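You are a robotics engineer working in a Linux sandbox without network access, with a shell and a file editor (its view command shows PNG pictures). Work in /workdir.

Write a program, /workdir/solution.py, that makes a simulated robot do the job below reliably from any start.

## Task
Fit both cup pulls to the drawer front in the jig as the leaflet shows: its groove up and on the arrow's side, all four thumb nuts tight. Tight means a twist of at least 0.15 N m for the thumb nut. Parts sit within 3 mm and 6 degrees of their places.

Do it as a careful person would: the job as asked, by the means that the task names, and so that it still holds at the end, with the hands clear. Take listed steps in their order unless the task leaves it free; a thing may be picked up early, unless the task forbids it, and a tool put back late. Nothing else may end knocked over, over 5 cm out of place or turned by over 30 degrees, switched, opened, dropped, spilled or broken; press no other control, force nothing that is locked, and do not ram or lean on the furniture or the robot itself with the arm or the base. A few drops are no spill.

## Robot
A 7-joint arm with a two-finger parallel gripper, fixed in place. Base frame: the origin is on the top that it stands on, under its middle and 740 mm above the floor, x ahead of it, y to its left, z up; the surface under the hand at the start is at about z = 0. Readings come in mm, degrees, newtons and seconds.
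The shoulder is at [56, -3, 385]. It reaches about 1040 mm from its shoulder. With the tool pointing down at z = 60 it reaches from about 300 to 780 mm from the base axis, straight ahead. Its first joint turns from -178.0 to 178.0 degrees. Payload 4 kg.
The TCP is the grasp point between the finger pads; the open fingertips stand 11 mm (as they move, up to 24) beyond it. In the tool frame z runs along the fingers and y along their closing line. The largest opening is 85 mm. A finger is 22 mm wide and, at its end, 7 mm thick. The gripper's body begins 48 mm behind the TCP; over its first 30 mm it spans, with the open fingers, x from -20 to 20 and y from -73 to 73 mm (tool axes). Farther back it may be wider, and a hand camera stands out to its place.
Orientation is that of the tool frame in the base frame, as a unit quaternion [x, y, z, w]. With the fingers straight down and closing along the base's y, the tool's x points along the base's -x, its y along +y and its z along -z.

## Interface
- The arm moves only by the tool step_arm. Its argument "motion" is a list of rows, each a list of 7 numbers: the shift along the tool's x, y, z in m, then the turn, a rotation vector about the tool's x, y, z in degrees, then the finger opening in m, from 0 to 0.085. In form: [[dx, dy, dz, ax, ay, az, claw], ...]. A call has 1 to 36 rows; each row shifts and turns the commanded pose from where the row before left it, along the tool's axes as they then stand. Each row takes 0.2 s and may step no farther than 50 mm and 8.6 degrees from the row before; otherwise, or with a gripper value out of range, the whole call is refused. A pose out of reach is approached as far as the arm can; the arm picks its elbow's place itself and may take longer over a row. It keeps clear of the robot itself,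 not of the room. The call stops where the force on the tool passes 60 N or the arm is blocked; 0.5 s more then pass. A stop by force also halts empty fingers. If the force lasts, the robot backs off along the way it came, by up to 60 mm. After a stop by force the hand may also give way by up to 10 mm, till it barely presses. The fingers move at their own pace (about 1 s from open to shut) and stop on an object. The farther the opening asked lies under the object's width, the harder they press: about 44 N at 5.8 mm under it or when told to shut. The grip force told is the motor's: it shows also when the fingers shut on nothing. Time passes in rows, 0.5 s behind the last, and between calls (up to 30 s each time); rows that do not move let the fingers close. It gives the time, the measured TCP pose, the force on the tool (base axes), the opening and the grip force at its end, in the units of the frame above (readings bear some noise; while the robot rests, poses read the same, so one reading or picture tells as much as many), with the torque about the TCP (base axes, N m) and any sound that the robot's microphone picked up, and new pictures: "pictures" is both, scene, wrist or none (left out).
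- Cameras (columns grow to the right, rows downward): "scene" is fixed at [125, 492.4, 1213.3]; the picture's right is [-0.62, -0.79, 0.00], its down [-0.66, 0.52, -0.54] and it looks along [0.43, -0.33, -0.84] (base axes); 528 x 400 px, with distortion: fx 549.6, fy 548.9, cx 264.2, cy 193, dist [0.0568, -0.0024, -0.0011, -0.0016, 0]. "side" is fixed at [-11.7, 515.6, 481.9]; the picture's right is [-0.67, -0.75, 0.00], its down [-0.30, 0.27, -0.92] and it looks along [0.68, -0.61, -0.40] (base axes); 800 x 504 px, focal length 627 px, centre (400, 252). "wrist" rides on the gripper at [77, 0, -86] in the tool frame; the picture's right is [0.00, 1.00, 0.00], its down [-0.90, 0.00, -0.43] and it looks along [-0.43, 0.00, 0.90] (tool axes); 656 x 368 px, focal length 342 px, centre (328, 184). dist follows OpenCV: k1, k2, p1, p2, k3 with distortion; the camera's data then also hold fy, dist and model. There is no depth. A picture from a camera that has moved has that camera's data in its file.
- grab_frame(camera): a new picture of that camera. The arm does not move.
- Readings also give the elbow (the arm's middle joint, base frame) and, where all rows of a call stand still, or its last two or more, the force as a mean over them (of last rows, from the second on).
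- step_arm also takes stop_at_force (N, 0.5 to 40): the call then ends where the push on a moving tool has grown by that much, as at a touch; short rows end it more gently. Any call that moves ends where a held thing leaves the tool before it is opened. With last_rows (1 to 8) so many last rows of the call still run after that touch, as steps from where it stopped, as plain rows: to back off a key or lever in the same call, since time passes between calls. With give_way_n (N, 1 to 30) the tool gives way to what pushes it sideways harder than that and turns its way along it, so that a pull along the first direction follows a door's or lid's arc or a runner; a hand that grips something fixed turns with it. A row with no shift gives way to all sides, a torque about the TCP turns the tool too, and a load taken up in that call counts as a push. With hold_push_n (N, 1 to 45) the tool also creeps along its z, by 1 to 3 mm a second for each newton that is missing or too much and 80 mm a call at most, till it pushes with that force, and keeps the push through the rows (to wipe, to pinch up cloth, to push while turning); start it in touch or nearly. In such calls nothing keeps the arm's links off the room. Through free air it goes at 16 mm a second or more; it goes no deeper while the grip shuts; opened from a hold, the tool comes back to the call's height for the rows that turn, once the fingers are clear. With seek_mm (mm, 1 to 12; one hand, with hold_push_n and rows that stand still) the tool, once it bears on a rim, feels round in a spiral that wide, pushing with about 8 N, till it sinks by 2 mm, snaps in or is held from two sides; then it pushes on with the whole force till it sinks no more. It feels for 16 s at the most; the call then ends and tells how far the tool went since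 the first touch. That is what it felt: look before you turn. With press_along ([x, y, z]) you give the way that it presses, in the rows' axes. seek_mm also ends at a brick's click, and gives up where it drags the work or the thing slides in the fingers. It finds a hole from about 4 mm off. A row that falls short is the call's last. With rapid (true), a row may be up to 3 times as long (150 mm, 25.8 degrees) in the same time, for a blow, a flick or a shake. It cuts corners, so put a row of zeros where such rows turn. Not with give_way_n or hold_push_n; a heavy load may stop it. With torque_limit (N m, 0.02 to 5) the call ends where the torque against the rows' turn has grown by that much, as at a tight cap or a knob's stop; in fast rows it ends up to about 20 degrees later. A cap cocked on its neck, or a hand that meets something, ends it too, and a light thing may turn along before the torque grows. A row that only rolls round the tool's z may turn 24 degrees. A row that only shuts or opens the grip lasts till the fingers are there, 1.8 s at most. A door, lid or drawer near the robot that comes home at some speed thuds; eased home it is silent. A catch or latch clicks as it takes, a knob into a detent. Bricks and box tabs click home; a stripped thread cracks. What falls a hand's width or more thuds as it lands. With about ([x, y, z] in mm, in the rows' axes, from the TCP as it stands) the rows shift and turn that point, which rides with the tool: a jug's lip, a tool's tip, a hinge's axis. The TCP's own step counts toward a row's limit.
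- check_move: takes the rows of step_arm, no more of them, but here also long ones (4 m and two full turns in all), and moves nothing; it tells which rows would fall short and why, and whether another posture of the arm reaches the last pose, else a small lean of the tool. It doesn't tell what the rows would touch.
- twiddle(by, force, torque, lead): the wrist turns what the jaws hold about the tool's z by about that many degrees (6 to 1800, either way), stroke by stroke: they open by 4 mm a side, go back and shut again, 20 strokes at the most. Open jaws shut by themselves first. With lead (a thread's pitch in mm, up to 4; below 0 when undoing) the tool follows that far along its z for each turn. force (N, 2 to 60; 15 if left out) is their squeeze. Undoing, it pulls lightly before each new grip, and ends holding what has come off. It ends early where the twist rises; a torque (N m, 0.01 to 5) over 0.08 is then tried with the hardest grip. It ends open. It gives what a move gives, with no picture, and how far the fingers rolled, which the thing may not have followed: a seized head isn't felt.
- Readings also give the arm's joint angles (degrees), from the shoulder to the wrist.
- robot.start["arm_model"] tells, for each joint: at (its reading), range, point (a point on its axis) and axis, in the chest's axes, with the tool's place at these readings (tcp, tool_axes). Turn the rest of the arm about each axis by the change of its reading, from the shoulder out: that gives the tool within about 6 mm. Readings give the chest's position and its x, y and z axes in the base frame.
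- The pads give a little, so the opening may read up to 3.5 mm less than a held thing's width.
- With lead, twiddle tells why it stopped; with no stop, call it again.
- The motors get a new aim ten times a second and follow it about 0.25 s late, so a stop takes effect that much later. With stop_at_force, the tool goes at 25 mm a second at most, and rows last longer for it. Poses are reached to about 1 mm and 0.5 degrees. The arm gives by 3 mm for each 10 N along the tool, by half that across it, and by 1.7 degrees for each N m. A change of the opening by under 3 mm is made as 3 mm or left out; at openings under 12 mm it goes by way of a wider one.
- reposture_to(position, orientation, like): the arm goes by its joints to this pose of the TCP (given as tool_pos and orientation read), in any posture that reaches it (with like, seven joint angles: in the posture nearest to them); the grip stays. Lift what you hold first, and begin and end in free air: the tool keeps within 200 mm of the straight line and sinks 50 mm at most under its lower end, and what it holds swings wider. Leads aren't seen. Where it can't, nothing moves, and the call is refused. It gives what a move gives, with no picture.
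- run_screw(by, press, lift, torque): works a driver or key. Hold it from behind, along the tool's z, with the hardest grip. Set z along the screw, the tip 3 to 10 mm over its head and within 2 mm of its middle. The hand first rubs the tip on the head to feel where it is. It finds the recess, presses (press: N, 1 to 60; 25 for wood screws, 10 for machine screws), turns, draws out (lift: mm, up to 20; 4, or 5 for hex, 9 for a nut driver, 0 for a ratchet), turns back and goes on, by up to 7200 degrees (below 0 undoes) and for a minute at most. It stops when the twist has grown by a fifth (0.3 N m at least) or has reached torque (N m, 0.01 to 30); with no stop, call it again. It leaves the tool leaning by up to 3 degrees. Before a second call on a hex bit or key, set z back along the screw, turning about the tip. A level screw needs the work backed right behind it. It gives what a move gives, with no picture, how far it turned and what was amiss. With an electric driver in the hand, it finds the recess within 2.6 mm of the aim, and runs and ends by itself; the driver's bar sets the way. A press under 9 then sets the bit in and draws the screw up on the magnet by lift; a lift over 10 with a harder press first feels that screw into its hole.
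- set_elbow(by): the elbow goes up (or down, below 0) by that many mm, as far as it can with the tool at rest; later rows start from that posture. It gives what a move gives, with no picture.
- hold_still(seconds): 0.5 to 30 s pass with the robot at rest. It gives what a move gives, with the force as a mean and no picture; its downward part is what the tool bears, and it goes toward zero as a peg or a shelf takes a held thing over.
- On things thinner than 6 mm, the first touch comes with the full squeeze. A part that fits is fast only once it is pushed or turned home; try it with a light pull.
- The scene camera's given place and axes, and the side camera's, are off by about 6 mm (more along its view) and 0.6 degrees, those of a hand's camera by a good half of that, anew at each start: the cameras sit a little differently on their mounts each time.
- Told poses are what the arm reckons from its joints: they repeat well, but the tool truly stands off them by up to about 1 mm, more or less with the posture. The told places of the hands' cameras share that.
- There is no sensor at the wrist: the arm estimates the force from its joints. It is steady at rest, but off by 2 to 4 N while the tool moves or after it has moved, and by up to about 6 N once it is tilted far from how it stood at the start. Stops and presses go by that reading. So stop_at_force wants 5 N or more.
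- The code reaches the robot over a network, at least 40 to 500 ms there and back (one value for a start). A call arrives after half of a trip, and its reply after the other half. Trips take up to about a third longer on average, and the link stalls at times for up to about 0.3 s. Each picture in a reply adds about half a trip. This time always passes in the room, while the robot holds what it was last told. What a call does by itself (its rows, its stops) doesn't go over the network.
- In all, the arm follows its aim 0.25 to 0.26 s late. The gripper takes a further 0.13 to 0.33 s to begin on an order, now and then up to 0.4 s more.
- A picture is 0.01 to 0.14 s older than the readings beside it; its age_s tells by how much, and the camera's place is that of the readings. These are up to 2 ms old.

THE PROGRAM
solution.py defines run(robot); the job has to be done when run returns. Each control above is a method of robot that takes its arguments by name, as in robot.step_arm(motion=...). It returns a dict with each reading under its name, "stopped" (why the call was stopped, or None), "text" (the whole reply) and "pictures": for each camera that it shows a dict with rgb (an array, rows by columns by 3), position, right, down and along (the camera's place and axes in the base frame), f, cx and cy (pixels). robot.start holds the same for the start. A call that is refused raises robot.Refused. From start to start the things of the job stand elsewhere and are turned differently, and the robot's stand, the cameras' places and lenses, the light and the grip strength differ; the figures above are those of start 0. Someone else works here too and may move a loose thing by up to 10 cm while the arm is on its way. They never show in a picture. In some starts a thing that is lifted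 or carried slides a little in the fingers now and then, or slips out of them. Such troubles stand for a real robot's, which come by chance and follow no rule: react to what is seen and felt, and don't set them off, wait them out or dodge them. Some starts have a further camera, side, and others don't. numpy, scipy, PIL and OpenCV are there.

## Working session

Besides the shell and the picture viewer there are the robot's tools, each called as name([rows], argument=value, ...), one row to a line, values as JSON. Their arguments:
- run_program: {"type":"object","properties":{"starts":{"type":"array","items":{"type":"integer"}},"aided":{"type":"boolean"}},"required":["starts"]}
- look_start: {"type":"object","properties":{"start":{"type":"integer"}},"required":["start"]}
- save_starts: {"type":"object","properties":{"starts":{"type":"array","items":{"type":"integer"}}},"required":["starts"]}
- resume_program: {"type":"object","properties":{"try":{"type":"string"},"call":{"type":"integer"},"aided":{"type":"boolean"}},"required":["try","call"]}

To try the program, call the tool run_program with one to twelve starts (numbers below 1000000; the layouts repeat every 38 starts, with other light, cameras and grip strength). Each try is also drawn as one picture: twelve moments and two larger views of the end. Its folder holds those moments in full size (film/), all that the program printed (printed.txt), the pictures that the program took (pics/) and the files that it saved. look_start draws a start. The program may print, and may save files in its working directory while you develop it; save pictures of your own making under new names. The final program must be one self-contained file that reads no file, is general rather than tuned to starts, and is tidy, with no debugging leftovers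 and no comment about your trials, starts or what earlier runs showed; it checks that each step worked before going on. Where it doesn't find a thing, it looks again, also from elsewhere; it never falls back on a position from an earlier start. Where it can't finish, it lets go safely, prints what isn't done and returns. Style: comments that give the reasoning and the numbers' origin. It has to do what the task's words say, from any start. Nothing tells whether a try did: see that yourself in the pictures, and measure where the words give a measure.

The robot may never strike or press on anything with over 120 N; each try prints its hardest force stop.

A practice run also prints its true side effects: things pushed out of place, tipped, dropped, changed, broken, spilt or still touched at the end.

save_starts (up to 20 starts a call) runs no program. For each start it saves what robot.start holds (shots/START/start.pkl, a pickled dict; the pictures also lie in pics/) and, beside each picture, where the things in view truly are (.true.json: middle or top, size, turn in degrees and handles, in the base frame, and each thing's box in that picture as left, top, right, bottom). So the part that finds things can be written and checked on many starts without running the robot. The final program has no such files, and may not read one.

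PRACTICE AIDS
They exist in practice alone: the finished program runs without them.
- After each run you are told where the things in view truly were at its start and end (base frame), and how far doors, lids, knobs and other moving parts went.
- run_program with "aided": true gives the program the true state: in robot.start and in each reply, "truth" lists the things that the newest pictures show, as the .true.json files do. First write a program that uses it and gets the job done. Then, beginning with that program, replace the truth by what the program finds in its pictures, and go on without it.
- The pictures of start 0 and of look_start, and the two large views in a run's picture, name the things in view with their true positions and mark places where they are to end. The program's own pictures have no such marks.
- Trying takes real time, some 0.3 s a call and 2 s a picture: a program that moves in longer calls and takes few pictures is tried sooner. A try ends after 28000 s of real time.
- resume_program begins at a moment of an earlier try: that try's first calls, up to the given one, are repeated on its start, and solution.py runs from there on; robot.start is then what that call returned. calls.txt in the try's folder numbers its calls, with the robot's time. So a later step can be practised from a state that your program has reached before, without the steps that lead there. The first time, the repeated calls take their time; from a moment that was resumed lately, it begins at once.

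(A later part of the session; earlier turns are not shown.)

```bash
cd /workdir/dev; cat p3_parts.py p4_find.py
```

```text
# ------------------------------------------------------------------ the kit's shapes
# Sizes were measured in calibrated pictures.  The jig's frame lies on the table under its
# middle, with x along it and y towards the arrow.

MAT_Z = 9.0
JIG_BASE_Z = 25.0
RAIL_Z = 17.0                  # the rails under the washers
REST_Z = 38.0                  # a pull's plate on its rest
POCKET_Z = 54.0                # ... and in the jig, flush with the blocks
POCKETS = (75.0, -75.0)
STUD_X, STUD_Y, STUD_LENGTH, STUD_RADIUS = 32.0, -6.0, 32.0, 2.5
STUDS = (107.0, 43.0, -43.0, -107.0)
FRONT_WIDTH, FRONT_THICK, HOLE_Y = 58.0, 16.0, -6.0
FRONT_Z = POCKET_Z + FRONT_THICK
STUD_Z = POCKET_Z + STUD_LENGTH
WASHER_WIDTH, WASHER_THICK = 18.0, 3.0
NUT_WIDTH, NUT_THICK = 22.0, 13.0
PITCH = 0.8                    # M5


# The jig has two cradles, each a pair of blocks with a pocket; a pull's rest is a third and a
# fourth.  A cradle's frame lies between the tops of its blocks.
BLOCK_TOP = polygon([(-62, 28), (-62, -28), (-44, -28), (-44, -21.5), (-44, 21.5), (-44, 28)],
                    0, LIGHT, skip=(3,))
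CRADLE_EDGES = np.vstack([BLOCK_TOP, moved(turn(z=180), BLOCK_TOP)])
CRADLE = [box((side * 44, side * 62), (-28, 28), (0,)) for side in (-1, 1)]
JIG_EDGES = np.vstack([moved(shift(x, 0, POCKET_Z), CRADLE_EDGES) for x in POCKETS])
JIG_BASE = box((-160, 160), (-40, 40), (JIG_BASE_Z,))
MAT = box((-360, 360), (-140, 180), (MAT_Z,))

# A pull's frame lies in the middle of its plate's stud side; its cup opens towards +y.
PLATE = np.array([(side * x, y, z) for side in (-1, 1) for z in (-3, 0)
                  for x, y in ((53, 21), (53, -16.5), (48.5, -21))], float)
CUP = np.array([(42 * math.cos(a) * math.cos(b), 20 - 38 * math.sin(b),
                 -3 - 22 * math.sin(a) * math.cos(b))
                for a in np.linspace(0, math.pi, 19) for b in np.linspace(0, 1.5, 6)])


def stud_body(x, y, foot, tip):
    return turned_body(x, y, (STUD_RADIUS, foot), (STUD_RADIUS, tip - 1), (1.7, tip))


PULL_STUDS = [stud_body(x, STUD_Y, 0, STUD_LENGTH) for x in (-STUD_X, STUD_X)]
PULL = np.vstack([PLATE, CUP, *PULL_STUDS])


def pull_edges(eye):
    copper = np.vstack([beside(silhouette(PLATE, eye, COPPER), CUP, eye),
                        beside(silhouette(CUP, eye, COPPER), PLATE, eye)])
    studs = np.vstack([silhouette(stud, eye, STEEL, 1.5) for stud in PULL_STUDS])
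    if eye[2] < 0:
        studs = beside(beside(studs, PLATE, eye), CUP, eye)
    for stud in PULL_STUDS:
        copper = beside(copper, stud, eye)
    return np.vstack([copper, studs])


# The front's frame lies in the middle of its grooved face; the groove is on the +y side.
FRONT = box((-150, 150), (-FRONT_WIDTH / 2, FRONT_WIDTH / 2), (-FRONT_THICK, 0))


def front_edges(eye, holes=True):
    """The groove and holes, and those edges of the face that hide the side behind them."""
    half = FRONT_WIDTH / 2
    shown = [i for i, out in enumerate((-eye[1] - half, eye[0] - 150, eye[1] - half, -eye[0] - 150))
             if out > -2]
    edges = [polygon([(-150, 18), (150, 18), (150, 23), (-150, 23)], 0, DARK, 4, skip=(1, 3))]
    if len(shown) < 4:
        edges.append(polygon([(-150, -half), (150, -half), (150, half), (-150, half)], 0, LIGHT,
                             3, skip=shown))
    if holes:
        edges += [circle(x, HOLE_Y, 0, 3.1, DARK, 20) for x in STUDS]
    return np.vstack(edges)


# A washer's or nut's frame lies in the middle of its top.
WASHER = turned_body(0, 0, (WASHER_WIDTH / 2, -WASHER_THICK), (WASHER_WIDTH / 2, 0))
NUT = turned_body(0, 0, (NUT_WIDTH / 2, -NUT_THICK), (NUT_WIDTH / 2, 0))
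STUD_OVER_WASHER = stud_body(0, 0, 0, STUD_Z - FRONT_Z - WASHER_THICK)
NUT_HEAD = turned_body(0, 0, (10.2, -9), (10.85, -8.3), (10.85, -0.7), (10.2, 0))


def washer_edges(eye):
    return np.vstack([silhouette(WASHER, eye, ANY, 1.5), circle(0, 0, 0, 3.0, ANY, 12)])


def nut_edges(eye):
    return np.vstack([silhouette(NUT_HEAD, eye, ANY, 1.5), circle(0, 0, 0, 2.7, DARK, 20)])


def stud_edges(eye):
    """A stud's free end, in a frame at its tip; its foot is lost in the dark of its hole."""
    edges = silhouette(stud_body(0, 0, -12, 0), eye, STEEL, 0.8)
    return edges[edges[:, 2] > -11]


# ------------------------------------------------------------------ finding things in a picture

def best_matches(layers, origin, scale, pattern, yaws):
    """Turns and slides a pattern (a function of x and y that gives a value for each layer)
    over a plan; gives score, x, y and yaw for each yaw, the best first."""
    reach = np.arange(-170, 170.1, 1 / scale)
    x, y = np.meshgrid(reach, reach)
    pad = len(reach) // 2
    layers = [np.pad(np.float32(layer), pad) for layer in layers]
    found = []
    for yaw in yaws:
        cos, sin = math.cos(math.radians(yaw)), math.sin(math.radians(yaw))
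        stencils = pattern(cos * x + sin * y, cos * y - sin * x)
        score = sum(cv2.matchTemplate(layer, np.float32(stencil), cv2.TM_CCORR)
                    for layer, stencil in zip(layers, stencils))
        _, top, _, at = cv2.minMaxLoc(score)
        found.append((top, *(origin + np.array(at) / scale), yaw))
    return sorted(found, reverse=True)


def contrast_of(inside, outside):
    """A stencil that gives the mean inside less the mean outside."""
    return inside / inside.sum() - outside / outside.sum()


def plan_in_sight(view, z, scale):
    """The plan of all that a picture shows of a level, to 450 mm from the camera."""
    rows, columns = view.free.shape
    corners = np.array([view.on_plane((u, v), z)[:2] for u in (0, columns) for v in (0, rows)])
    corners = np.clip(corners, view.camera[:2, 3] - 450, view.camera[:2, 3] + 450)
    low, high = corners.min(0), corners.max(0)
    return view.plan((low + high) / 2, (high - low) / 2, z, scale)


def find_jig(view):
    """The jig, up to a half turn: four wooden blocks in a row on a grey base."""
    def pattern(x, y):
        blocks = (np.abs(np.abs(np.abs(x) - 75) - 53) < 9) & (np.abs(y) < 28)
        return [contrast_of(blocks, (np.abs(x) < 160) & (np.abs(y) < 42) & ~blocks)]

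    colours, valid, origin = plan_in_sight(view, POCKET_Z, 0.4)
    warmth = np.where(valid, np.clip(sum(hues(colours)), 0, 0.9), 0.3)
    fits = [fit_pose([view], JIG_EDGES, flat(x, y, 0, yaw), (5, 5, 8, 0, 0, 3), FAR[1:])
            for _, x, y, yaw in best_matches([warmth], origin, 0.4, pattern, range(-90, 90, 3))[:3]]
    pose, share, count = max(fits, key=lambda found: found[2])
    return pose if share > 0.6 and count > 0.5 * len(JIG_EDGES) else None


def find_rests(view, z):
    """The cradles whose tops are at this height."""
    def pattern(x, y):
        blocks = (np.abs(np.abs(x) - 53) < 9) & (np.abs(y) < 28)
        return [contrast_of(blocks, (np.abs(np.abs(x) - 60) < 16) & (np.abs(y) < 42) & ~blocks)]

    colours, valid, origin = plan_in_sight(view, z, 0.5)
    # The table is wood too, so only patches under 34 mm wide count.
    wood = cv2.morphologyEx(np.uint8(is_wood(colours) & valid), cv2.MORPH_TOPHAT,
                            np.ones((17, 17), np.uint8))
    rests = []
    for _ in range(5):
        _, x, y, yaw = best_matches([wood], origin, 0.5, pattern, range(-90, 90, 6))[0]
        pose, share, count = fit_pose([view], CRADLE_EDGES, flat(x, y, z, yaw), (4, 4, 0, 0, 0, 3),
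                                      FAR)
        if share > 0.5 and count > 0.4 * len(CRADLE_EDGES):
            rests.append(pose)
        for block in CRADLE:
            corners = (carry(pose, block)[:, :2] - origin) * 0.5
            cv2.fillConvexPoly(wood, cv2.convexHull(np.int32(corners)), 0)
    return rests


def arrow_side(views, jig):
    """1 or -1: on which side of the jig's middle the yellow arrow lies; 0 if it isn't seen."""
    def yellow(side):
        spot = carry(jig, box((-3, 0, 3), side * np.array((20, 23, 26)), (JIG_BASE_Z,)))
        return max(brass_share(view, spot) for view in views)

    return int(yellow(1) > 0.6) - int(yellow(-1) > 0.6)


def colours_at(view, points):
    pixels = view.project(points)
    return view.sample(pixels[None])[0][view.usable(pixels)]


def is_wood(colours):
    red, yellow = hues(colours)
    return (red > 0.15) & (red < 0.45) & (yellow > 0.2)


def is_brass(colours):
    red, yellow = hues(colours)
    return (yellow - red > 0.27) & (yellow > 0.35)


def brass_share(view, points):
    return np.sum(is_brass(colours_at(view, points))) / len(points)


def find_front(view, levels):
    """The front, groove up: a wooden strip with a dark line and four dark holes."""
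    def pattern(x, y):
        face = (np.abs(x) < 150) & (np.abs(y) < 29)
        groove = face & (np.abs(y - 20.5) < 3)
        holes = np.hypot(np.abs(np.abs(x) - 75) - STUD_X, y - HOLE_Y) < 4
        around = (np.abs(x) < 165) & (np.abs(y) < 40) & ~face
        return [contrast_of(groove, face) + 0.6 * contrast_of(holes, face),
                0.3 * contrast_of(face, around)]

    fits = []
    for z in levels:
        colours, valid, origin = plan_in_sight(view, z, 0.5)
        light = np.log(colours[..., 0] + 10)
        closed = cv2.morphologyEx(light, cv2.MORPH_CLOSE, np.ones((7, 7), np.uint8))
        wood = cv2.medianBlur(np.uint8(sum(hues(colours)) > 0.35), 7) * valid
        layers = [np.minimum(closed - light, 0.7) * wood, wood]
        for _, x, y, yaw in best_matches(layers, origin, 0.5, pattern, range(-180, 180, 2))[:2]:
            fits.append(fit_pose([view], front_edges, flat(x, y, z, yaw), (5, 3, 6, 1, 1, 2)))
    pose, share, count = max(fits, key=lambda found: found[2])
    return [pose] if share > 0.6 and count > 150 else []


def copper_map(view):
    """1 on copper, -1 off it, and 0 where glare or a finger leaves it open."""
    red, yellow = hues(view.smooth)
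    copper = np.clip((red - 0.45) / 0.07, -1, 1)
    copper[(copper < 0) & view.glaring(view.smooth)] = 0.3
    copper[(copper < 0) & (view.smooth[..., 0] < 25)] = 0
    return np.float32(copper * view.free)


def pull_stances(floor):
    """Roll about its length, and height, of a pull on its rest, in the jig, or lying loose: on
    its dome, on its back and studs, on its lip, or on its studs and the plate's front edge."""
    yield 0.0, floor - MAT_Z + REST_Z
    yield 0.0, floor - MAT_Z + POCKET_Z
    for roll in (25.0, 48.0, 113.0, -90.0, -126.0):
        yield roll, floor - carry(turn(x=roll), PULL)[:, 2].min()


def cover(view, copper, pose, slide=0):
    """How many pixels of copper, less those of other colours, a pull at this pose would cover,
    how many it would cover in all, and by how many pixels it was slid for that."""
    hulls = [view.outline(carry(pose, body)) for body in (PLATE, CUP)]
    left, top, width, height = cv2.boundingRect(np.vstack(hulls))
    stencil = np.zeros((height, width), np.float32)
    for hull in hulls:
        cv2.fillConvexPoly(stencil, hull - (left, top), 1.0)
    window = cv2.warpAffine(copper, np.float32([[1, 0, slide - left], [0, 1, slide - top]]),
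                            (width + 2 * slide, height + 2 * slide))
    _, score, _, at = cv2.minMaxLoc(cv2.matchTemplate(window, stencil, cv2.TM_CCORR))
    return score, stencil.sum(), np.array(at) - slide


def find_pulls(view, floor):
    """The pulls in any stance.  Outlines are slid over each copper patch and the best are
    fitted to the edges, where the studs tell the look-alikes apart."""
    copper, pulls = copper_map(view), []
    left = copper > 0.5
    scale = view.focal / (view.camera[2, 3] - REST_Z)
    for _ in range(5):
        depth = cv2.distanceTransform(np.uint8(left), cv2.DIST_L2, 5)
        _, deepest, _, seed = cv2.minMaxLoc(depth)
        if deepest < 6 * scale:
            break
        guesses = []
        for roll, z in pull_stances(floor):
            spot = view.on_plane(seed, z)
            for yaw in range(0, 360, 10):
                pose = flat(*spot, yaw) @ turn(x=roll)
                score, _, slid = cover(view, copper, pose, round(40 * scale))
                pose[:3, 3] = view.on_plane(seed + slid, z)
                guesses.append((score, pose, (4, 4, 4, 12, 3, 5) if roll else (4, 4, 0, 0, 0, 5)))
        guesses.sort(key=lambda guess: -guess[0])
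        fits = [fit_pose([view], pull_edges, pose, spread, FAR[1:])
                for _, pose, spread in guesses[:14]]
        pose, share, count = max(fits, key=lambda found: found[1] * found[2])
        score, area, _ = cover(view, copper, pose)
        taken = np.zeros(left.shape, np.uint8)
        cv2.circle(taken, seed, round(25 * scale), 1, -1)
        if share > 0.55 and count > 70 and score > 0.4 * area:
            pulls.append(pose)
            cv2.fillConvexPoly(taken, view.outline(carry(pose, np.vstack([PLATE, CUP]))), 1)
            copper[taken > 0] = -1
        left &= taken == 0
    return pulls


def peaks(score, origin, scale, least, spacing):
    score = score.copy()
    while True:
        _, top, _, at = cv2.minMaxLoc(score)
        if top < least:
            return
        yield origin + np.array(at) / scale
        cv2.circle(score, at, round(spacing * scale), 0.0, -1)


def nut_spots(view, z):
    """Where brass fills most of a nut's top at this height."""
    colours, valid, origin = plan_in_sight(view, z, 1.0)
    disc = cv2.getStructuringElement(cv2.MORPH_ELLIPSE, (23, 23)).astype(np.float32)
    brass = (is_brass(colours) | view.glaring(colours)) & valid
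    score = cv2.filter2D(np.float32(brass), -1, disc / disc.sum())
    return peaks(cv2.GaussianBlur(score, (0, 0), 2), origin, 1.0, 0.45, 17)


def washer_spots(view, z):
    """Where edges of any colours run round a washer's rim and hole at this height."""
    scale = 1.5
    colours, valid, origin = plan_in_sight(view, z, scale)
    logs = cv2.GaussianBlur(np.log(colours + 10), (0, 0), 1.0)
    along_x, along_y = (cv2.Sobel(logs, -1, dx, 1 - dx) * valid[..., None] for dx in (1, 0))
    score = np.zeros(valid.shape, np.float32)
    for angle in np.arange(8) * math.pi / 8:
        cos, sin = math.cos(angle), math.sin(angle)
        across = np.linalg.norm(cos * along_x + sin * along_y, axis=2)
        along = np.linalg.norm(cos * along_y - sin * along_x, axis=2)
        edge = np.float32(np.clip((across - along) / (across + 0.1), 0, 1))
        for radius, weight in ((9, 0.7), (-9, 0.7), (3, 0.3), (-3, 0.3)):
            move = np.float32([[1, 0, radius * scale * cos], [0, 1, radius * scale * sin]])
            score += weight / 16 * cv2.warpAffine(edge, move, edge.shape[::-1])
    return peaks(score, origin, scale, 0.25, 12)


def is_steel(colours):
    red, yellow = hues(colours)
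    return (np.abs(red) < 0.17) & (yellow < 0.15)
```

```bash
cd /workdir/dev; cat p5_arm.py p6_kinds.py
```

```text
# ------------------------------------------------------------------ the arm

OPEN = 85.0
# The links' lengths, from the robot's arm model.
SHOULDER = np.array((60.0, 0.0, 385.0))
UPPER_ARM, FOREARM, HAND_LENGTH = 421.0, 314.0, 310.0


def bearing_of(pose):
    return math.degrees(math.atan2(pose[1, 3], pose[0, 3] - SHOULDER[0]))


def roll_of(pose):
    """How far the hand is rolled from the middle of the last joint's range."""
    x_axis, y_axis = (inverse(hand(0, 0, 0, bearing_of(pose))) @ pose)[:2, :2].T
    return math.degrees(math.atan2(x_axis[1] - y_axis[0], x_axis[0] + y_axis[1]))


def lean_of(pose):
    return 180 - tilt_of(pose)


def reachable(pose):
    """Whether the arm gets there with its elbow up.  The elbow's range lets the wrist be 243 to
    735 mm from the shoulder, and the wrist bends by 117 degrees; a margin is kept to each."""
    wrist = carry(pose, (0, 0, -HAND_LENGTH)) - SHOULDER
    span = np.linalg.norm(wrist)
    if not 260 < span < 724:
        return False
    along = wrist / span
    up = np.array((0, 0, 1)) - along * along[2]
    foot = (span ** 2 + UPPER_ARM ** 2 - FOREARM ** 2) / (2 * span)
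    elbow = along * foot + up / np.linalg.norm(up) * math.sqrt(UPPER_ARM ** 2 - foot ** 2)
    bend = math.degrees(math.acos(np.clip((wrist - elbow) @ pose[:3, 2] / FOREARM, -1, 1)))
    return bend < 100 and abs(roll_of(pose)) < 150


@functools.cache
def hand_points(opening):
    """Points that fill the fingers, the gripper's body, the camera and the wrist."""
    bulk = [box((-22, 22), (-73, 73), (-78, -48)), box((45, 100), (-48, 48), (-110, -72))]
    wrist = turned_body(0, 0, *((48, z) for z in range(-80, -330, -20)))
    return np.vstack([*(filled(corners, 4) for corners in finger_boxes(opening)),
                      *(filled(corners, 8) for corners in bulk), wrist])


class Arm:
    """Takes the hand to poses in the base frame.  Rows are steps from the commanded pose,
    which isn't told, so it is tracked here as aim."""

    def __init__(self, robot):
        self.robot = robot
        self.claw = OPEN
        self.note(robot.start)
        self.aim = self.pose

    def note(self, reply):
        self.reply = reply
        self.pose = tool_pose(reply)
        self.width = reply["grip_width"]
        return reply

    def use(self, control, **arguments):
        """Calls a control that leaves the commanded pose where it ends."""
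        self.note(getattr(self.robot, control)(**arguments))
        self.aim, self.claw = self.pose, min(self.width, OPEN)
        return self.reply

    def rows(self, goals, step, swing):
        rows, at = [], self.aim
        for goal in goals:
            distance, angle = apart(at, goal)
            count = max(1, math.ceil(distance / step), math.ceil(angle / swing))
            for pose in [between(at, goal, (k + 1) / count) for k in range(count)]:
                change = inverse(at) @ pose
                row = [*change[:3, 3] / 1000, *rotvec(change), self.claw / 1000]
                rows.append(([float(value) for value in row], pose))
                at = pose
        return rows

    def move(self, *goals, claw=None, step=40.0, still=0, pictures="none", **options):
        """Goes through the goals, step mm a row; tells whether nothing stopped it."""
        self.claw = self.claw if claw is None else float(np.clip(claw, 0, OPEN))
        goals = goals or (self.aim,)
        rows = self.rows([*goals, *[goals[-1]] * still], step, min(8.0, step))
        while rows:
            batch, rows = rows[:36], rows[36:]
            self.note(self.robot.step_arm(motion=[row for row, _ in batch],
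                                          pictures="none" if rows else pictures, **options))
            if self.reply["stopped"]:
                self.aim = self.pose
                return False
            self.aim = self.pose if "hold_push_n" in options else batch[-1][1]
        return True

    def rest(self, trust):
        """Draws the tracked aim towards the pose read in free air.  A stop leaves it up to 2 mm
        off, whereas each reading has a chance part of 0.2 mm, so it goes only part of the way."""
        self.aim = between(self.aim, self.pose, trust)

    def settle(self, goal):
        """Stands finely at a pose.  The motors ignore changes of about a millimetre, so each
        correction goes by way of a point 4 mm higher."""
        for trust in (0.7, 0.5, 0.4, 0.3):
            if not self.move(raised(goal, 4), goal, still=1):
                return False
            self.rest(trust)
            if beside_by(self.pose, goal) < 0.35 and apart(self.pose, goal)[1] < 0.25:
                break
        return True

    def grip(self, opening):
        self.move(claw=opening, still=1)
        return self.width


# ------------------------------------------------------------------ the kinds of parts

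# The tool's pose in the part's frame, the width between the pads, the opening to come with,
# how far back along the tool the way in begins, and how much this grip is disliked.
Grip = namedtuple("Grip", "pose width opening back cost")


class Kind:
    """What the job knows of a kind of part, besides its name, convex bodies, edges and grips.

    distance: from how far it fits well into a picture; least: how many edge samples must agree
    home: its y and z in the jig; lead_in: how far above home it first meets its seat
    short: how far above home it is let go; press: how far past that the hand aims, to feel it
    """
    short, press = 0.0, 4.0
    slide = (2, 0.2, 2, 0.5, 3, 0.3)

    @property
    def points(self):
        return np.vstack(self.bodies)

    def aspects(self, pose):
        """The poses in which the part is the same to the hand."""
        return [pose]

    def fit(self, views, guess, spread, reaches=NEAR, axes=None, sure=0.5):
        pose, share, count = fit_pose(views, self.edges, guess, spread, reaches, axes)
        return pose if share > sure and count >= self.least * len(views) else None

    def levelled(self, views, pose):
        """A part that seems level within the fit's error is taken to be so, and fitted anew."""
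        if pose is None or tilt_of(pose) > self.tilt_error:
            return pose
        return fit_pose(views, self.edges, flat(*pose[:3, 3], yaw_of(pose)), (1, 1, 1, 0, 0, 1))[0]


class Pull(Kind):
    name, bodies, edges = "pull", [PLATE, CUP, *PULL_STUDS], staticmethod(pull_edges)
    distance, least, tilt_error = 235.0, 40, 5.0
    home, lead_in = (0.0, POCKET_Z), 3.0

    def __init__(self):
        self.grips = []
        # By the plate's long edges, near the fingertips so that the palm clears the studs.
        for yaw, lean in itertools.product((0, 180), range(-35, 36, 5)):
            for along, inset, cost in ((0, 9, 0), (0, 16, 15), (-18, 16, 30), (18, 16, 30)):
                if (inset == 9 or abs(lean) <= 20) and (along == 0 or abs(lean) <= 10):
                    pose = hand(along, 0, -1.5, yaw, lean) @ shift(z=-inset)
                    self.grips.append(Grip(pose, 42, 56, 40, cost))
        # By both studs from outside, with the fingers' lowest corner 3 mm over the plate.
        for yaw, lean, aside in itertools.product((-90, 90), range(-90, 91, 10), (0, -5, 5)):
            sin, cos = abs(math.sin(math.radians(lean))), math.cos(math.radians(lean))
            height = 3 + (11 + abs(aside)) * sin + 12 * cos
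            pose = hand(0, STUD_Y, height, yaw, lean) @ shift(aside, 0, -4)
            self.grips.append(Grip(pose, 69, 81, 35, 40 + 2 * abs(aside)))

    def find(self, view, level):
        return find_pulls(view, level + MAT_Z)


class Front(Kind):
    name, bodies, edges = "drawer front", [FRONT], staticmethod(front_edges)
    distance, least, tilt_error = 330.0, 50, 2.5
    home, lead_in = (STUD_Y - HOLE_Y, FRONT_Z), STUD_LENGTH
    # Across its width, with the fingertips 1 mm short of its painted face.
    grips = [Grip(hand(0, 0, 4, yaw, lean), FRONT_WIDTH, 74, 30, 0)
             for yaw in (0, 180) for lean in (0, -12, 12, -24, 24)]

    def find(self, view, level):
        return find_front(view, (level + 30, level + 75))


class Disc(Kind):
    """A round part.  It is taken across its rim, the fingertips at one of a few depths."""
    distance, least, tilt_error = 190.0, 20, 6.0
    slide = (0.3, 0.1, 2, 0.2, 2, 0.2)

    def __init__(self):
        self.width, self.thick = np.ptp(self.points, axis=0)[[0, 2]]
        self.grips = []
        for lean, (rank, depth) in itertools.product((0, -10, 10, -20, 20, 30),
                                                     enumerate(self.depths)):
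            corner = 11 * abs(math.sin(math.radians(lean)))
            inset = tip_length(self.width) - (depth - corner) / math.cos(math.radians(lean))
            self.grips.append(Grip(hand(0, 0, 0, 0, lean) @ shift(z=-inset), self.width,
                                   self.width + 9, depth + 12, 15 * rank + abs(lean)))

    def aspects(self, pose):
        return [pose @ turn(z=yaw - yaw_of(pose)) for yaw in range(-90, 91, 15)]

    def find(self, view, level):
        """In deep shadow half of the samples agree by chance, so more than that must."""
        found = []
        for floor in (RAIL_Z, MAT_Z - 4, FRONT_Z):
            z = level + floor + self.thick
            for spot in self.spots(view, z):
                pose = self.fit([view], flat(*spot, z), (3, 3, 6, 0, 0, 0), NEAR[1:], sure=0.62)
                if pose is not None and not any(view.in_line(pose, other) for other in found):
                    found.append(pose)
        return found

    def fit(self, views, *arguments, **options):
        """The outline alone is too common, so the face's colour has to agree as well."""
        pose = super().fit(views, *arguments, **options)
        if pose is None:
            return None
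        face = carry(pose, circle(0, 0, 0, 0.33 * self.width, ANY)[:, :3])
        colours = np.vstack([colours_at(view, face) for view in views])
        right = self.colour(colours) | views[0].glaring(colours)
        return pose if right.sum() > 0.7 * len(right) else None


class Washer(Disc):
    name, bodies, depths = "washer", [WASHER], (5.5, 4.2, 2.9)
    edges, spots, colour = map(staticmethod, (washer_edges, washer_spots, is_steel))
    home, lead_in = (STUD_Y, FRONT_Z + WASHER_THICK), STUD_Z - FRONT_Z
    # The fingertips reach below it, so it falls the last bit, guided by the stud.
    short, press = 4.5, 0.0


class Nut(Disc):
    name, bodies, depths = "thumb nut", [NUT], (10.0, 7.0)
    edges, spots, colour = map(staticmethod, (nut_edges, nut_spots, is_brass))
    home, lead_in = (STUD_Y, FRONT_Z + WASHER_THICK + NUT_THICK), STUD_Z - FRONT_Z - WASHER_THICK
    # Its bore takes 7.5 mm of the stud before the thread begins.
    short = lead_in - 7.5


PULLS, FRONTS, WASHERS, NUTS = KINDS = Pull(), Front(), Washer(), Nut()


class Place(namedtuple("Place", "kind x")):
    """Where along the jig a part belongs."""

    def pose(self, jig):
        return jig @ shift(self.x, *self.kind.home)

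    def __str__(self):
        return f"the {self.kind.name} at {self.x:+.0f} mm along the jig"


# In the leaflet's order.
PLACES = [*(Place(PULLS, x) for x in POCKETS), FRONT_PLACE := Place(FRONTS, 0.0),
          *(Place(WASHERS, x) for x in STUDS), *(Place(NUTS, x) for x in STUDS)]


class Room:
    """A height map of what stands on the table, in cells of 2 mm."""
    CORNER, CELL, SIZE = np.array((0.0, -600.0)), 2.0, 600

    def __init__(self, jig):
        self.jig = jig
        self.places = np.stack(np.meshgrid(*self.CORNER[:, None]
                                           + self.CELL * np.arange(self.SIZE)), -1)
        # The leaflet stands at least 50 mm off a long edge of the mat and leans away from it.
        across = (self.places - jig[:2, 3]) @ jig[:2, 1] - MAT[:, 1].mean()
        self.height = np.float32(jig[2, 3] + np.clip(2 * (np.abs(across) - 210), 0, 270))
        self.grown = {}
        self.add(jig, [MAT, JIG_BASE])
        for x in POCKETS:
            self.add(jig @ shift(x, 0, POCKET_Z), CRADLE)

    def cells(self, points):
        cells = np.round((points[..., :2] - self.CORNER) / self.CELL)
        return np.clip(cells, 0, self.SIZE - 1).astype(np.int32)

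    def cover(self, where, top):
        self.height[where] = np.maximum(self.height[where], top)
        self.grown = {}

    def footprint(self, points):
        mask = np.zeros(self.height.shape, np.uint8)
        return cv2.fillConvexPoly(mask, cv2.convexHull(self.cells(points)), 1) > 0

    def add(self, pose, bodies):
        for body in bodies:
            points = carry(pose, body)
            self.cover(self.footprint(points), points[:, 2].max())

    def add_rails(self, views, part):
        """Takes all on the mat that is coloured in every view, but for the part, as a rail."""
        top = self.jig[2, 3] + RAIL_Z
        where = self.footprint(carry(self.jig, MAT * (0.97, 0.93, 1)))
        points = np.column_stack([self.places[where], np.full(where.sum(), top)])
        coloured, grey = np.zeros((2, len(points)), bool)
        for view in views:
            view.hide(part)
            pixels = view.project(points)
            seen = view.usable(pixels)
            columns, rows = np.round(pixels[seen]).astype(int).T
            warm = sum(hues(view.smooth[rows, columns])) > 0.35
            coloured[seen] |= warm
            grey[seen] |= ~warm
        where[where] = coloured & ~grey
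        self.cover(where, top)

    def gap(self, points, margin):
        """How far the points are above all that lies within the margin beside them."""
        if margin not in self.grown:
            size = 2 * round(margin / self.CELL) + 1
            disc = cv2.getStructuringElement(cv2.MORPH_ELLIPSE, (size, size))
            self.grown[margin] = cv2.dilate(self.height, disc)
        columns, rows = self.cells(points).T
        return np.min(points[:, 2] - self.grown[margin][rows, columns])

    def strain(self, part, grip, margins=()):
        """What it costs to have the hand at a part with this grip; infinite if it can't be.
        Each margin that the hand doesn't keep adds to it."""
        tool = part @ grip.pose
        way_in = [tool @ shift(z=-grip.back * share) for share in (0, 0.3, 0.6, 1)]
        if lean_of(tool) > 50 or not all(map(reachable, (tool, way_in[-1], raised(tool, 70)))):
            return math.inf
        points = np.vstack([carry(tool, hand_points(grip.width)),
                            *(carry(pose, hand_points(grip.opening)) for pose in way_in)])
        # A touch of up to 1 mm is within what the map can tell, and the way in is guarded.
        if self.gap(points, 2) < -1:
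            return math.inf
        tight = sum(self.gap(points, margin) < -1 for margin in margins)
        return lean_of(tool) + 0.15 * abs(roll_of(tool)) + 12 * tight
```

```bash
cd /workdir/dev; cat p7_bench.py
```

```text
# ------------------------------------------------------------------ looking and getting about

class Setback(Exception):
    """A step went wrong in a way that another try may mend."""


# A part in the hand: its kind, the grip, the tool's pose in its frame, and where it lay.
Held = namedtuple("Held", "kind grip tool origin")

# Spots in the jig's frame for the camera to sweep: along the mat, then round about it.
ALONG_MAT = [(x, 20, MAT_Z) for x in (265, 90, -90, -265)]
ROUND_ABOUT = [(x, y, MAT_Z) for y, xs in ((-110, (-350, -180, 0, 180, 350)),
                                           (130, (350, 180, 0, -180, -350))) for x in xs]


class Bench:
    """Knows where the kit's things are, keeps that up to date and takes the hand round them."""

    def __init__(self, robot):
        self.arm = Arm(robot)
        self.mount, self.balance = NOMINAL_MOUNT, np.ones(3)
        self.jig, self.held, self.rests = None, None, []
        self.loose = {kind: [] for kind in KINDS}
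        self.fitted = {}

    def room(self, without=None):
        room = Room(self.jig)
        for rest in self.rests:
            room.add(rest, CRADLE)
        for kind, pose in [*((place.kind, pose) for place, pose in self.fitted.items()),
                           *((kind, pose) for kind in KINDS for pose in self.loose[kind])]:
            if pose is not without:
                room.add(pose, kind.bodies)
        return room

    def move(self, *goals, **options):
        """A move through free air, which nothing should stop."""
        if not self.arm.move(*goals, **options):
            raise Setback(f"a move was stopped ({self.arm.reply['stopped']})")

    def look(self, *goals, **options):
        """A picture at the end of a move, once the arm has come to rest."""
        self.move(*goals, still=2, pictures="wrist", **options)
        self.arm.rest(0.5)
        return View(self.arm.reply, self.mount, self.balance)

    def go(self, goal, claw=None):
        """Goes up, over and down to a pose, clear of all that is known, and looks from there."""
        start, room = self.arm.aim, self.room()
        # Halfway the hand has the mean roll, so it never turns through the last joint's end.
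        half = (roll_of(goal) - roll_of(start)) / 2
        middle = between(start @ turn(z=-half), goal @ turn(z=half), 0.5)
        points, clear = np.vstack([hand_points(round(self.arm.width)), hand_points(OPEN)]), 25
        if self.held:
            load = carry(inverse(self.held.tool), filled(self.held.kind.points, 6))
            points, clear = np.vstack([hand_points(self.held.grip.width), load]), 14
        level = max(pose[2, 3] + clear - room.gap(carry(pose, points), 12)
                    for leg in ((start, middle), (middle, goal))
                    for pose in (between(*leg, share) for share in np.linspace(0, 1, 16)))
        up, middle, over = (raised(pose, max(level - pose[2, 3], 0))
                            for pose in (start, middle, goal))
        step = 25 if self.held else 40
        if level > start[2, 3] + 1:
            self.move(up, step=step)
        return self.look(middle, over, over, goal, claw=claw, step=step)

    def look_at(self, pose, distance, aside=0.0):
        """Looks at a spot with the hand as upright as the arm's reach allows."""
        room = self.room()
        for far, lean in itertools.product(distance + np.array((0, 30, 70, 130)),
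                                           sorted(range(-30, 56, 5), key=abs)):
            # A little above the picture's middle, which keeps the spot clear of the fingers.
            tool = hand(0, 0, 0, bearing_of(pose), lean)
            tool[:3, 3] = pose[:3, 3] - carry(tool @ self.mount, (aside, -0.1 * far, far))
            if reachable(tool) and room.gap(carry(tool, hand_points(OPEN)), 12) > 26:
                return self.go(tool, OPEN)
        return None

    def overlook(self):
        """Pictures from high above the leaflet: over the middle of the arm's reach, then round
        about it.  The arm gets there with its elbow up and its last joint in mid range."""
        arm, above = self.arm, hand(600, 0, 380, lean=25)
        self.move(raised(arm.pose, max(above[2, 3] - arm.pose[2, 3], 0)))
        arm.use("reposture_to", position=above[:3, 3].tolist(), like=[0, 20, 0, 100, 0, 35, 0],
                orientation=Rotation.from_matrix(above[:3, :3]).as_quat().tolist())
        for x, y in ((0, 0), (80, 130), (80, -130), (-70, -200), (-70, 200), (180, 0)):
            yield self.look(shift(x, y) @ above, claw=OPEN)

    def find_jig(self):
        for view in self.overlook():
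            self.jig = find_jig(view)
            if self.jig is not None:
                return view
        raise Setback("the jig isn't to be seen")

    def follow_jig(self):
        """The jig stands loose.  If it has been shifted, all that is in it has gone along."""
        front = self.fitted.get(FRONT_PLACE)
        old, edges = (self.jig, JIG_EDGES) if front is None else (front, front_edges)
        for view in self.overlook():
            new = find_jig(view) if front is None else next(iter(find_front(view, [old[2, 3]])), None)
            if new is not None:
                guess = flat(*new[:2, 3], old[2, 3], yaw_of(old) + wrap(yaw_of(new) - yaw_of(old), 180))
                new = fit_pose([view], edges, guess, (3, 3, 0, 0, 0, 1))[0]
                if beside_by(new, old) > 3 or apart(new, old)[1] > 1.5:
                    change = new @ inverse(flat(*old[:3, 3], yaw_of(old)))
                    self.jig = change @ self.jig
                    self.fitted = {place: change @ pose for place, pose in self.fitted.items()}
                return

    def calibrate(self, first):
        """The camera sits some mm off its told place, more than the parts' play.  Its true
        mount and the jig's pose are fitted together to the jig's blocks, seen from seven poses."""
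        x, y, z = self.jig[:3, 3]
        tools = [hand(x, y, z + 200), *(hand(x, y, z + 150, yaw) for yaw in (-90, 0, 90)),
                 *(hand(x + by, y, z + 125, lean=35) for by in (-75, 75))]
        replies = []
        for tool in filter(reachable, tools):
            self.look(tool)
            replies.append(self.arm.reply)
        views = [first, *(View(reply, margin=8) for reply in replies)]

        def mount(values):
            return frame(values[:3]) @ NOMINAL_MOUNT @ frame(turn=values[3:6])

        def jig(values):
            return self.jig @ frame(values[6:9], values[9:])

        def placer(view):
            return lambda values: inverse(view.tool @ mount(values)) @ jig(values)

        values, support = fit([(view, JIG_EDGES, placer(view)) for view in views],
                              (3, 3, 5, 0.5, 0.5, 0.5, 4, 4, 6, 0.03, 0.03, 1), (18, 14, *FAR))
        in_sight, agree = np.sum(support, 0)
        if agree < 0.6 * in_sight or len(views) < 5:
            raise Setback("the pictures of the jig don't agree")
        self.mount, self.jig = mount(values), jig(values)
        # The mat beside the jig is grey, which gives the white balance.
        beside_jig = carry(self.jig, box([side * x for side in (-1, 1) for x in range(170, 200, 5)],
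                                         range(-30, 31, 5), (MAT_Z,)))
        grey = np.median(np.vstack([colours_at(view, beside_jig) for view in views]), 0)
        self.balance = grey.mean() / grey
        side = arrow_side([View(reply, self.mount, self.balance) for reply in replies], self.jig)
        if not side:
            raise Setback("the jig's arrow isn't to be seen")
        self.jig = self.jig @ turn(z=90 - 90 * side)

    def scan(self, kind, view):
        """Brings the list of a kind's loose parts up to date with a picture."""
        if view is None:
            return []
        for place, pose in self.fitted.items():
            if place.kind is kind:
                view.hide(carry(pose, kind.points))
        found = kind.find(view, self.jig[2, 3])
        self.loose[kind] = found + [pose for pose in self.loose[kind] if not view.shows(pose)
                                    and all(beside_by(pose, other) > 15 for other in found)]
        if kind is PULLS:
            # The jig's own cradles look the same, only higher.
            known = [*self.rests, *(self.jig @ shift(x) for x in (*POCKETS, 0))]
            self.rests += [rest for rest in find_rests(view, self.jig[2, 3] + REST_Z)
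                           if all(beside_by(rest, other) > 70 for other in known)]
        return found

    def survey(self):
        self.calibrate(self.find_jig())
        for spot in ALONG_MAT:
            view = self.look_at(self.jig @ shift(*spot), 310)
            for kind in KINDS:
                self.scan(kind, view)

    def hints(self, kind, near):
        """Where loose parts may lie: where they were last seen, the nearest first, and then
        wherever one turns up as the camera sweeps the table."""
        tried = []
        for spot in (None, *ALONG_MAT, *ROUND_ABOUT):
            if spot:
                self.scan(kind, self.look_at(self.jig @ shift(*spot), 270))
            while untried := [pose for pose in self.loose[kind]
                              if all(beside_by(pose, other) > 8 for other in tried)]:
                tried.append(min(untried, key=lambda pose: beside_by(pose, near) + tilt_of(pose)))
                yield tried[-1]

    def measure(self, kind, hint):
        """The pose of the loose part near a hint, from two views 80 mm apart, and those views."""
        first = self.look_at(hint, kind.distance, -40)
        found = [pose for pose in self.scan(kind, first) if beside_by(pose, hint) < 50]
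        if not found:
            return None, []
        guess = min(found, key=lambda pose: beside_by(pose, hint))
        second = self.look_at(guess, kind.distance, 40)
        if second is None:
            return None, []
        views = [first, second]
        pose = kind.levelled(views, kind.fit(views, guess, (3, 3, 6, 5, 3, 3), FAR))
        if pose is not None:
            self.loose[kind] = [pose if other is guess else other for other in self.loose[kind]]
        return pose, views

    def inspect(self, place, expected):
        """The pose of a part that should be at its place, from two views; None if it isn't."""
        kind = place.kind
        views = [self.look_at(expected, kind.distance, aside) for aside in (-40, 40)]
        if None in views:
            raise Setback(f"there is no way to look at {place}")
        if kind is WASHERS:
            for view in views:
                view.hide(carry(expected, STUD_OVER_WASHER), 1)
        return kind.levelled(views, kind.fit(views, expected, (1.5, 1.5, 3, 2, 2, 2), FAR[1:]))
```

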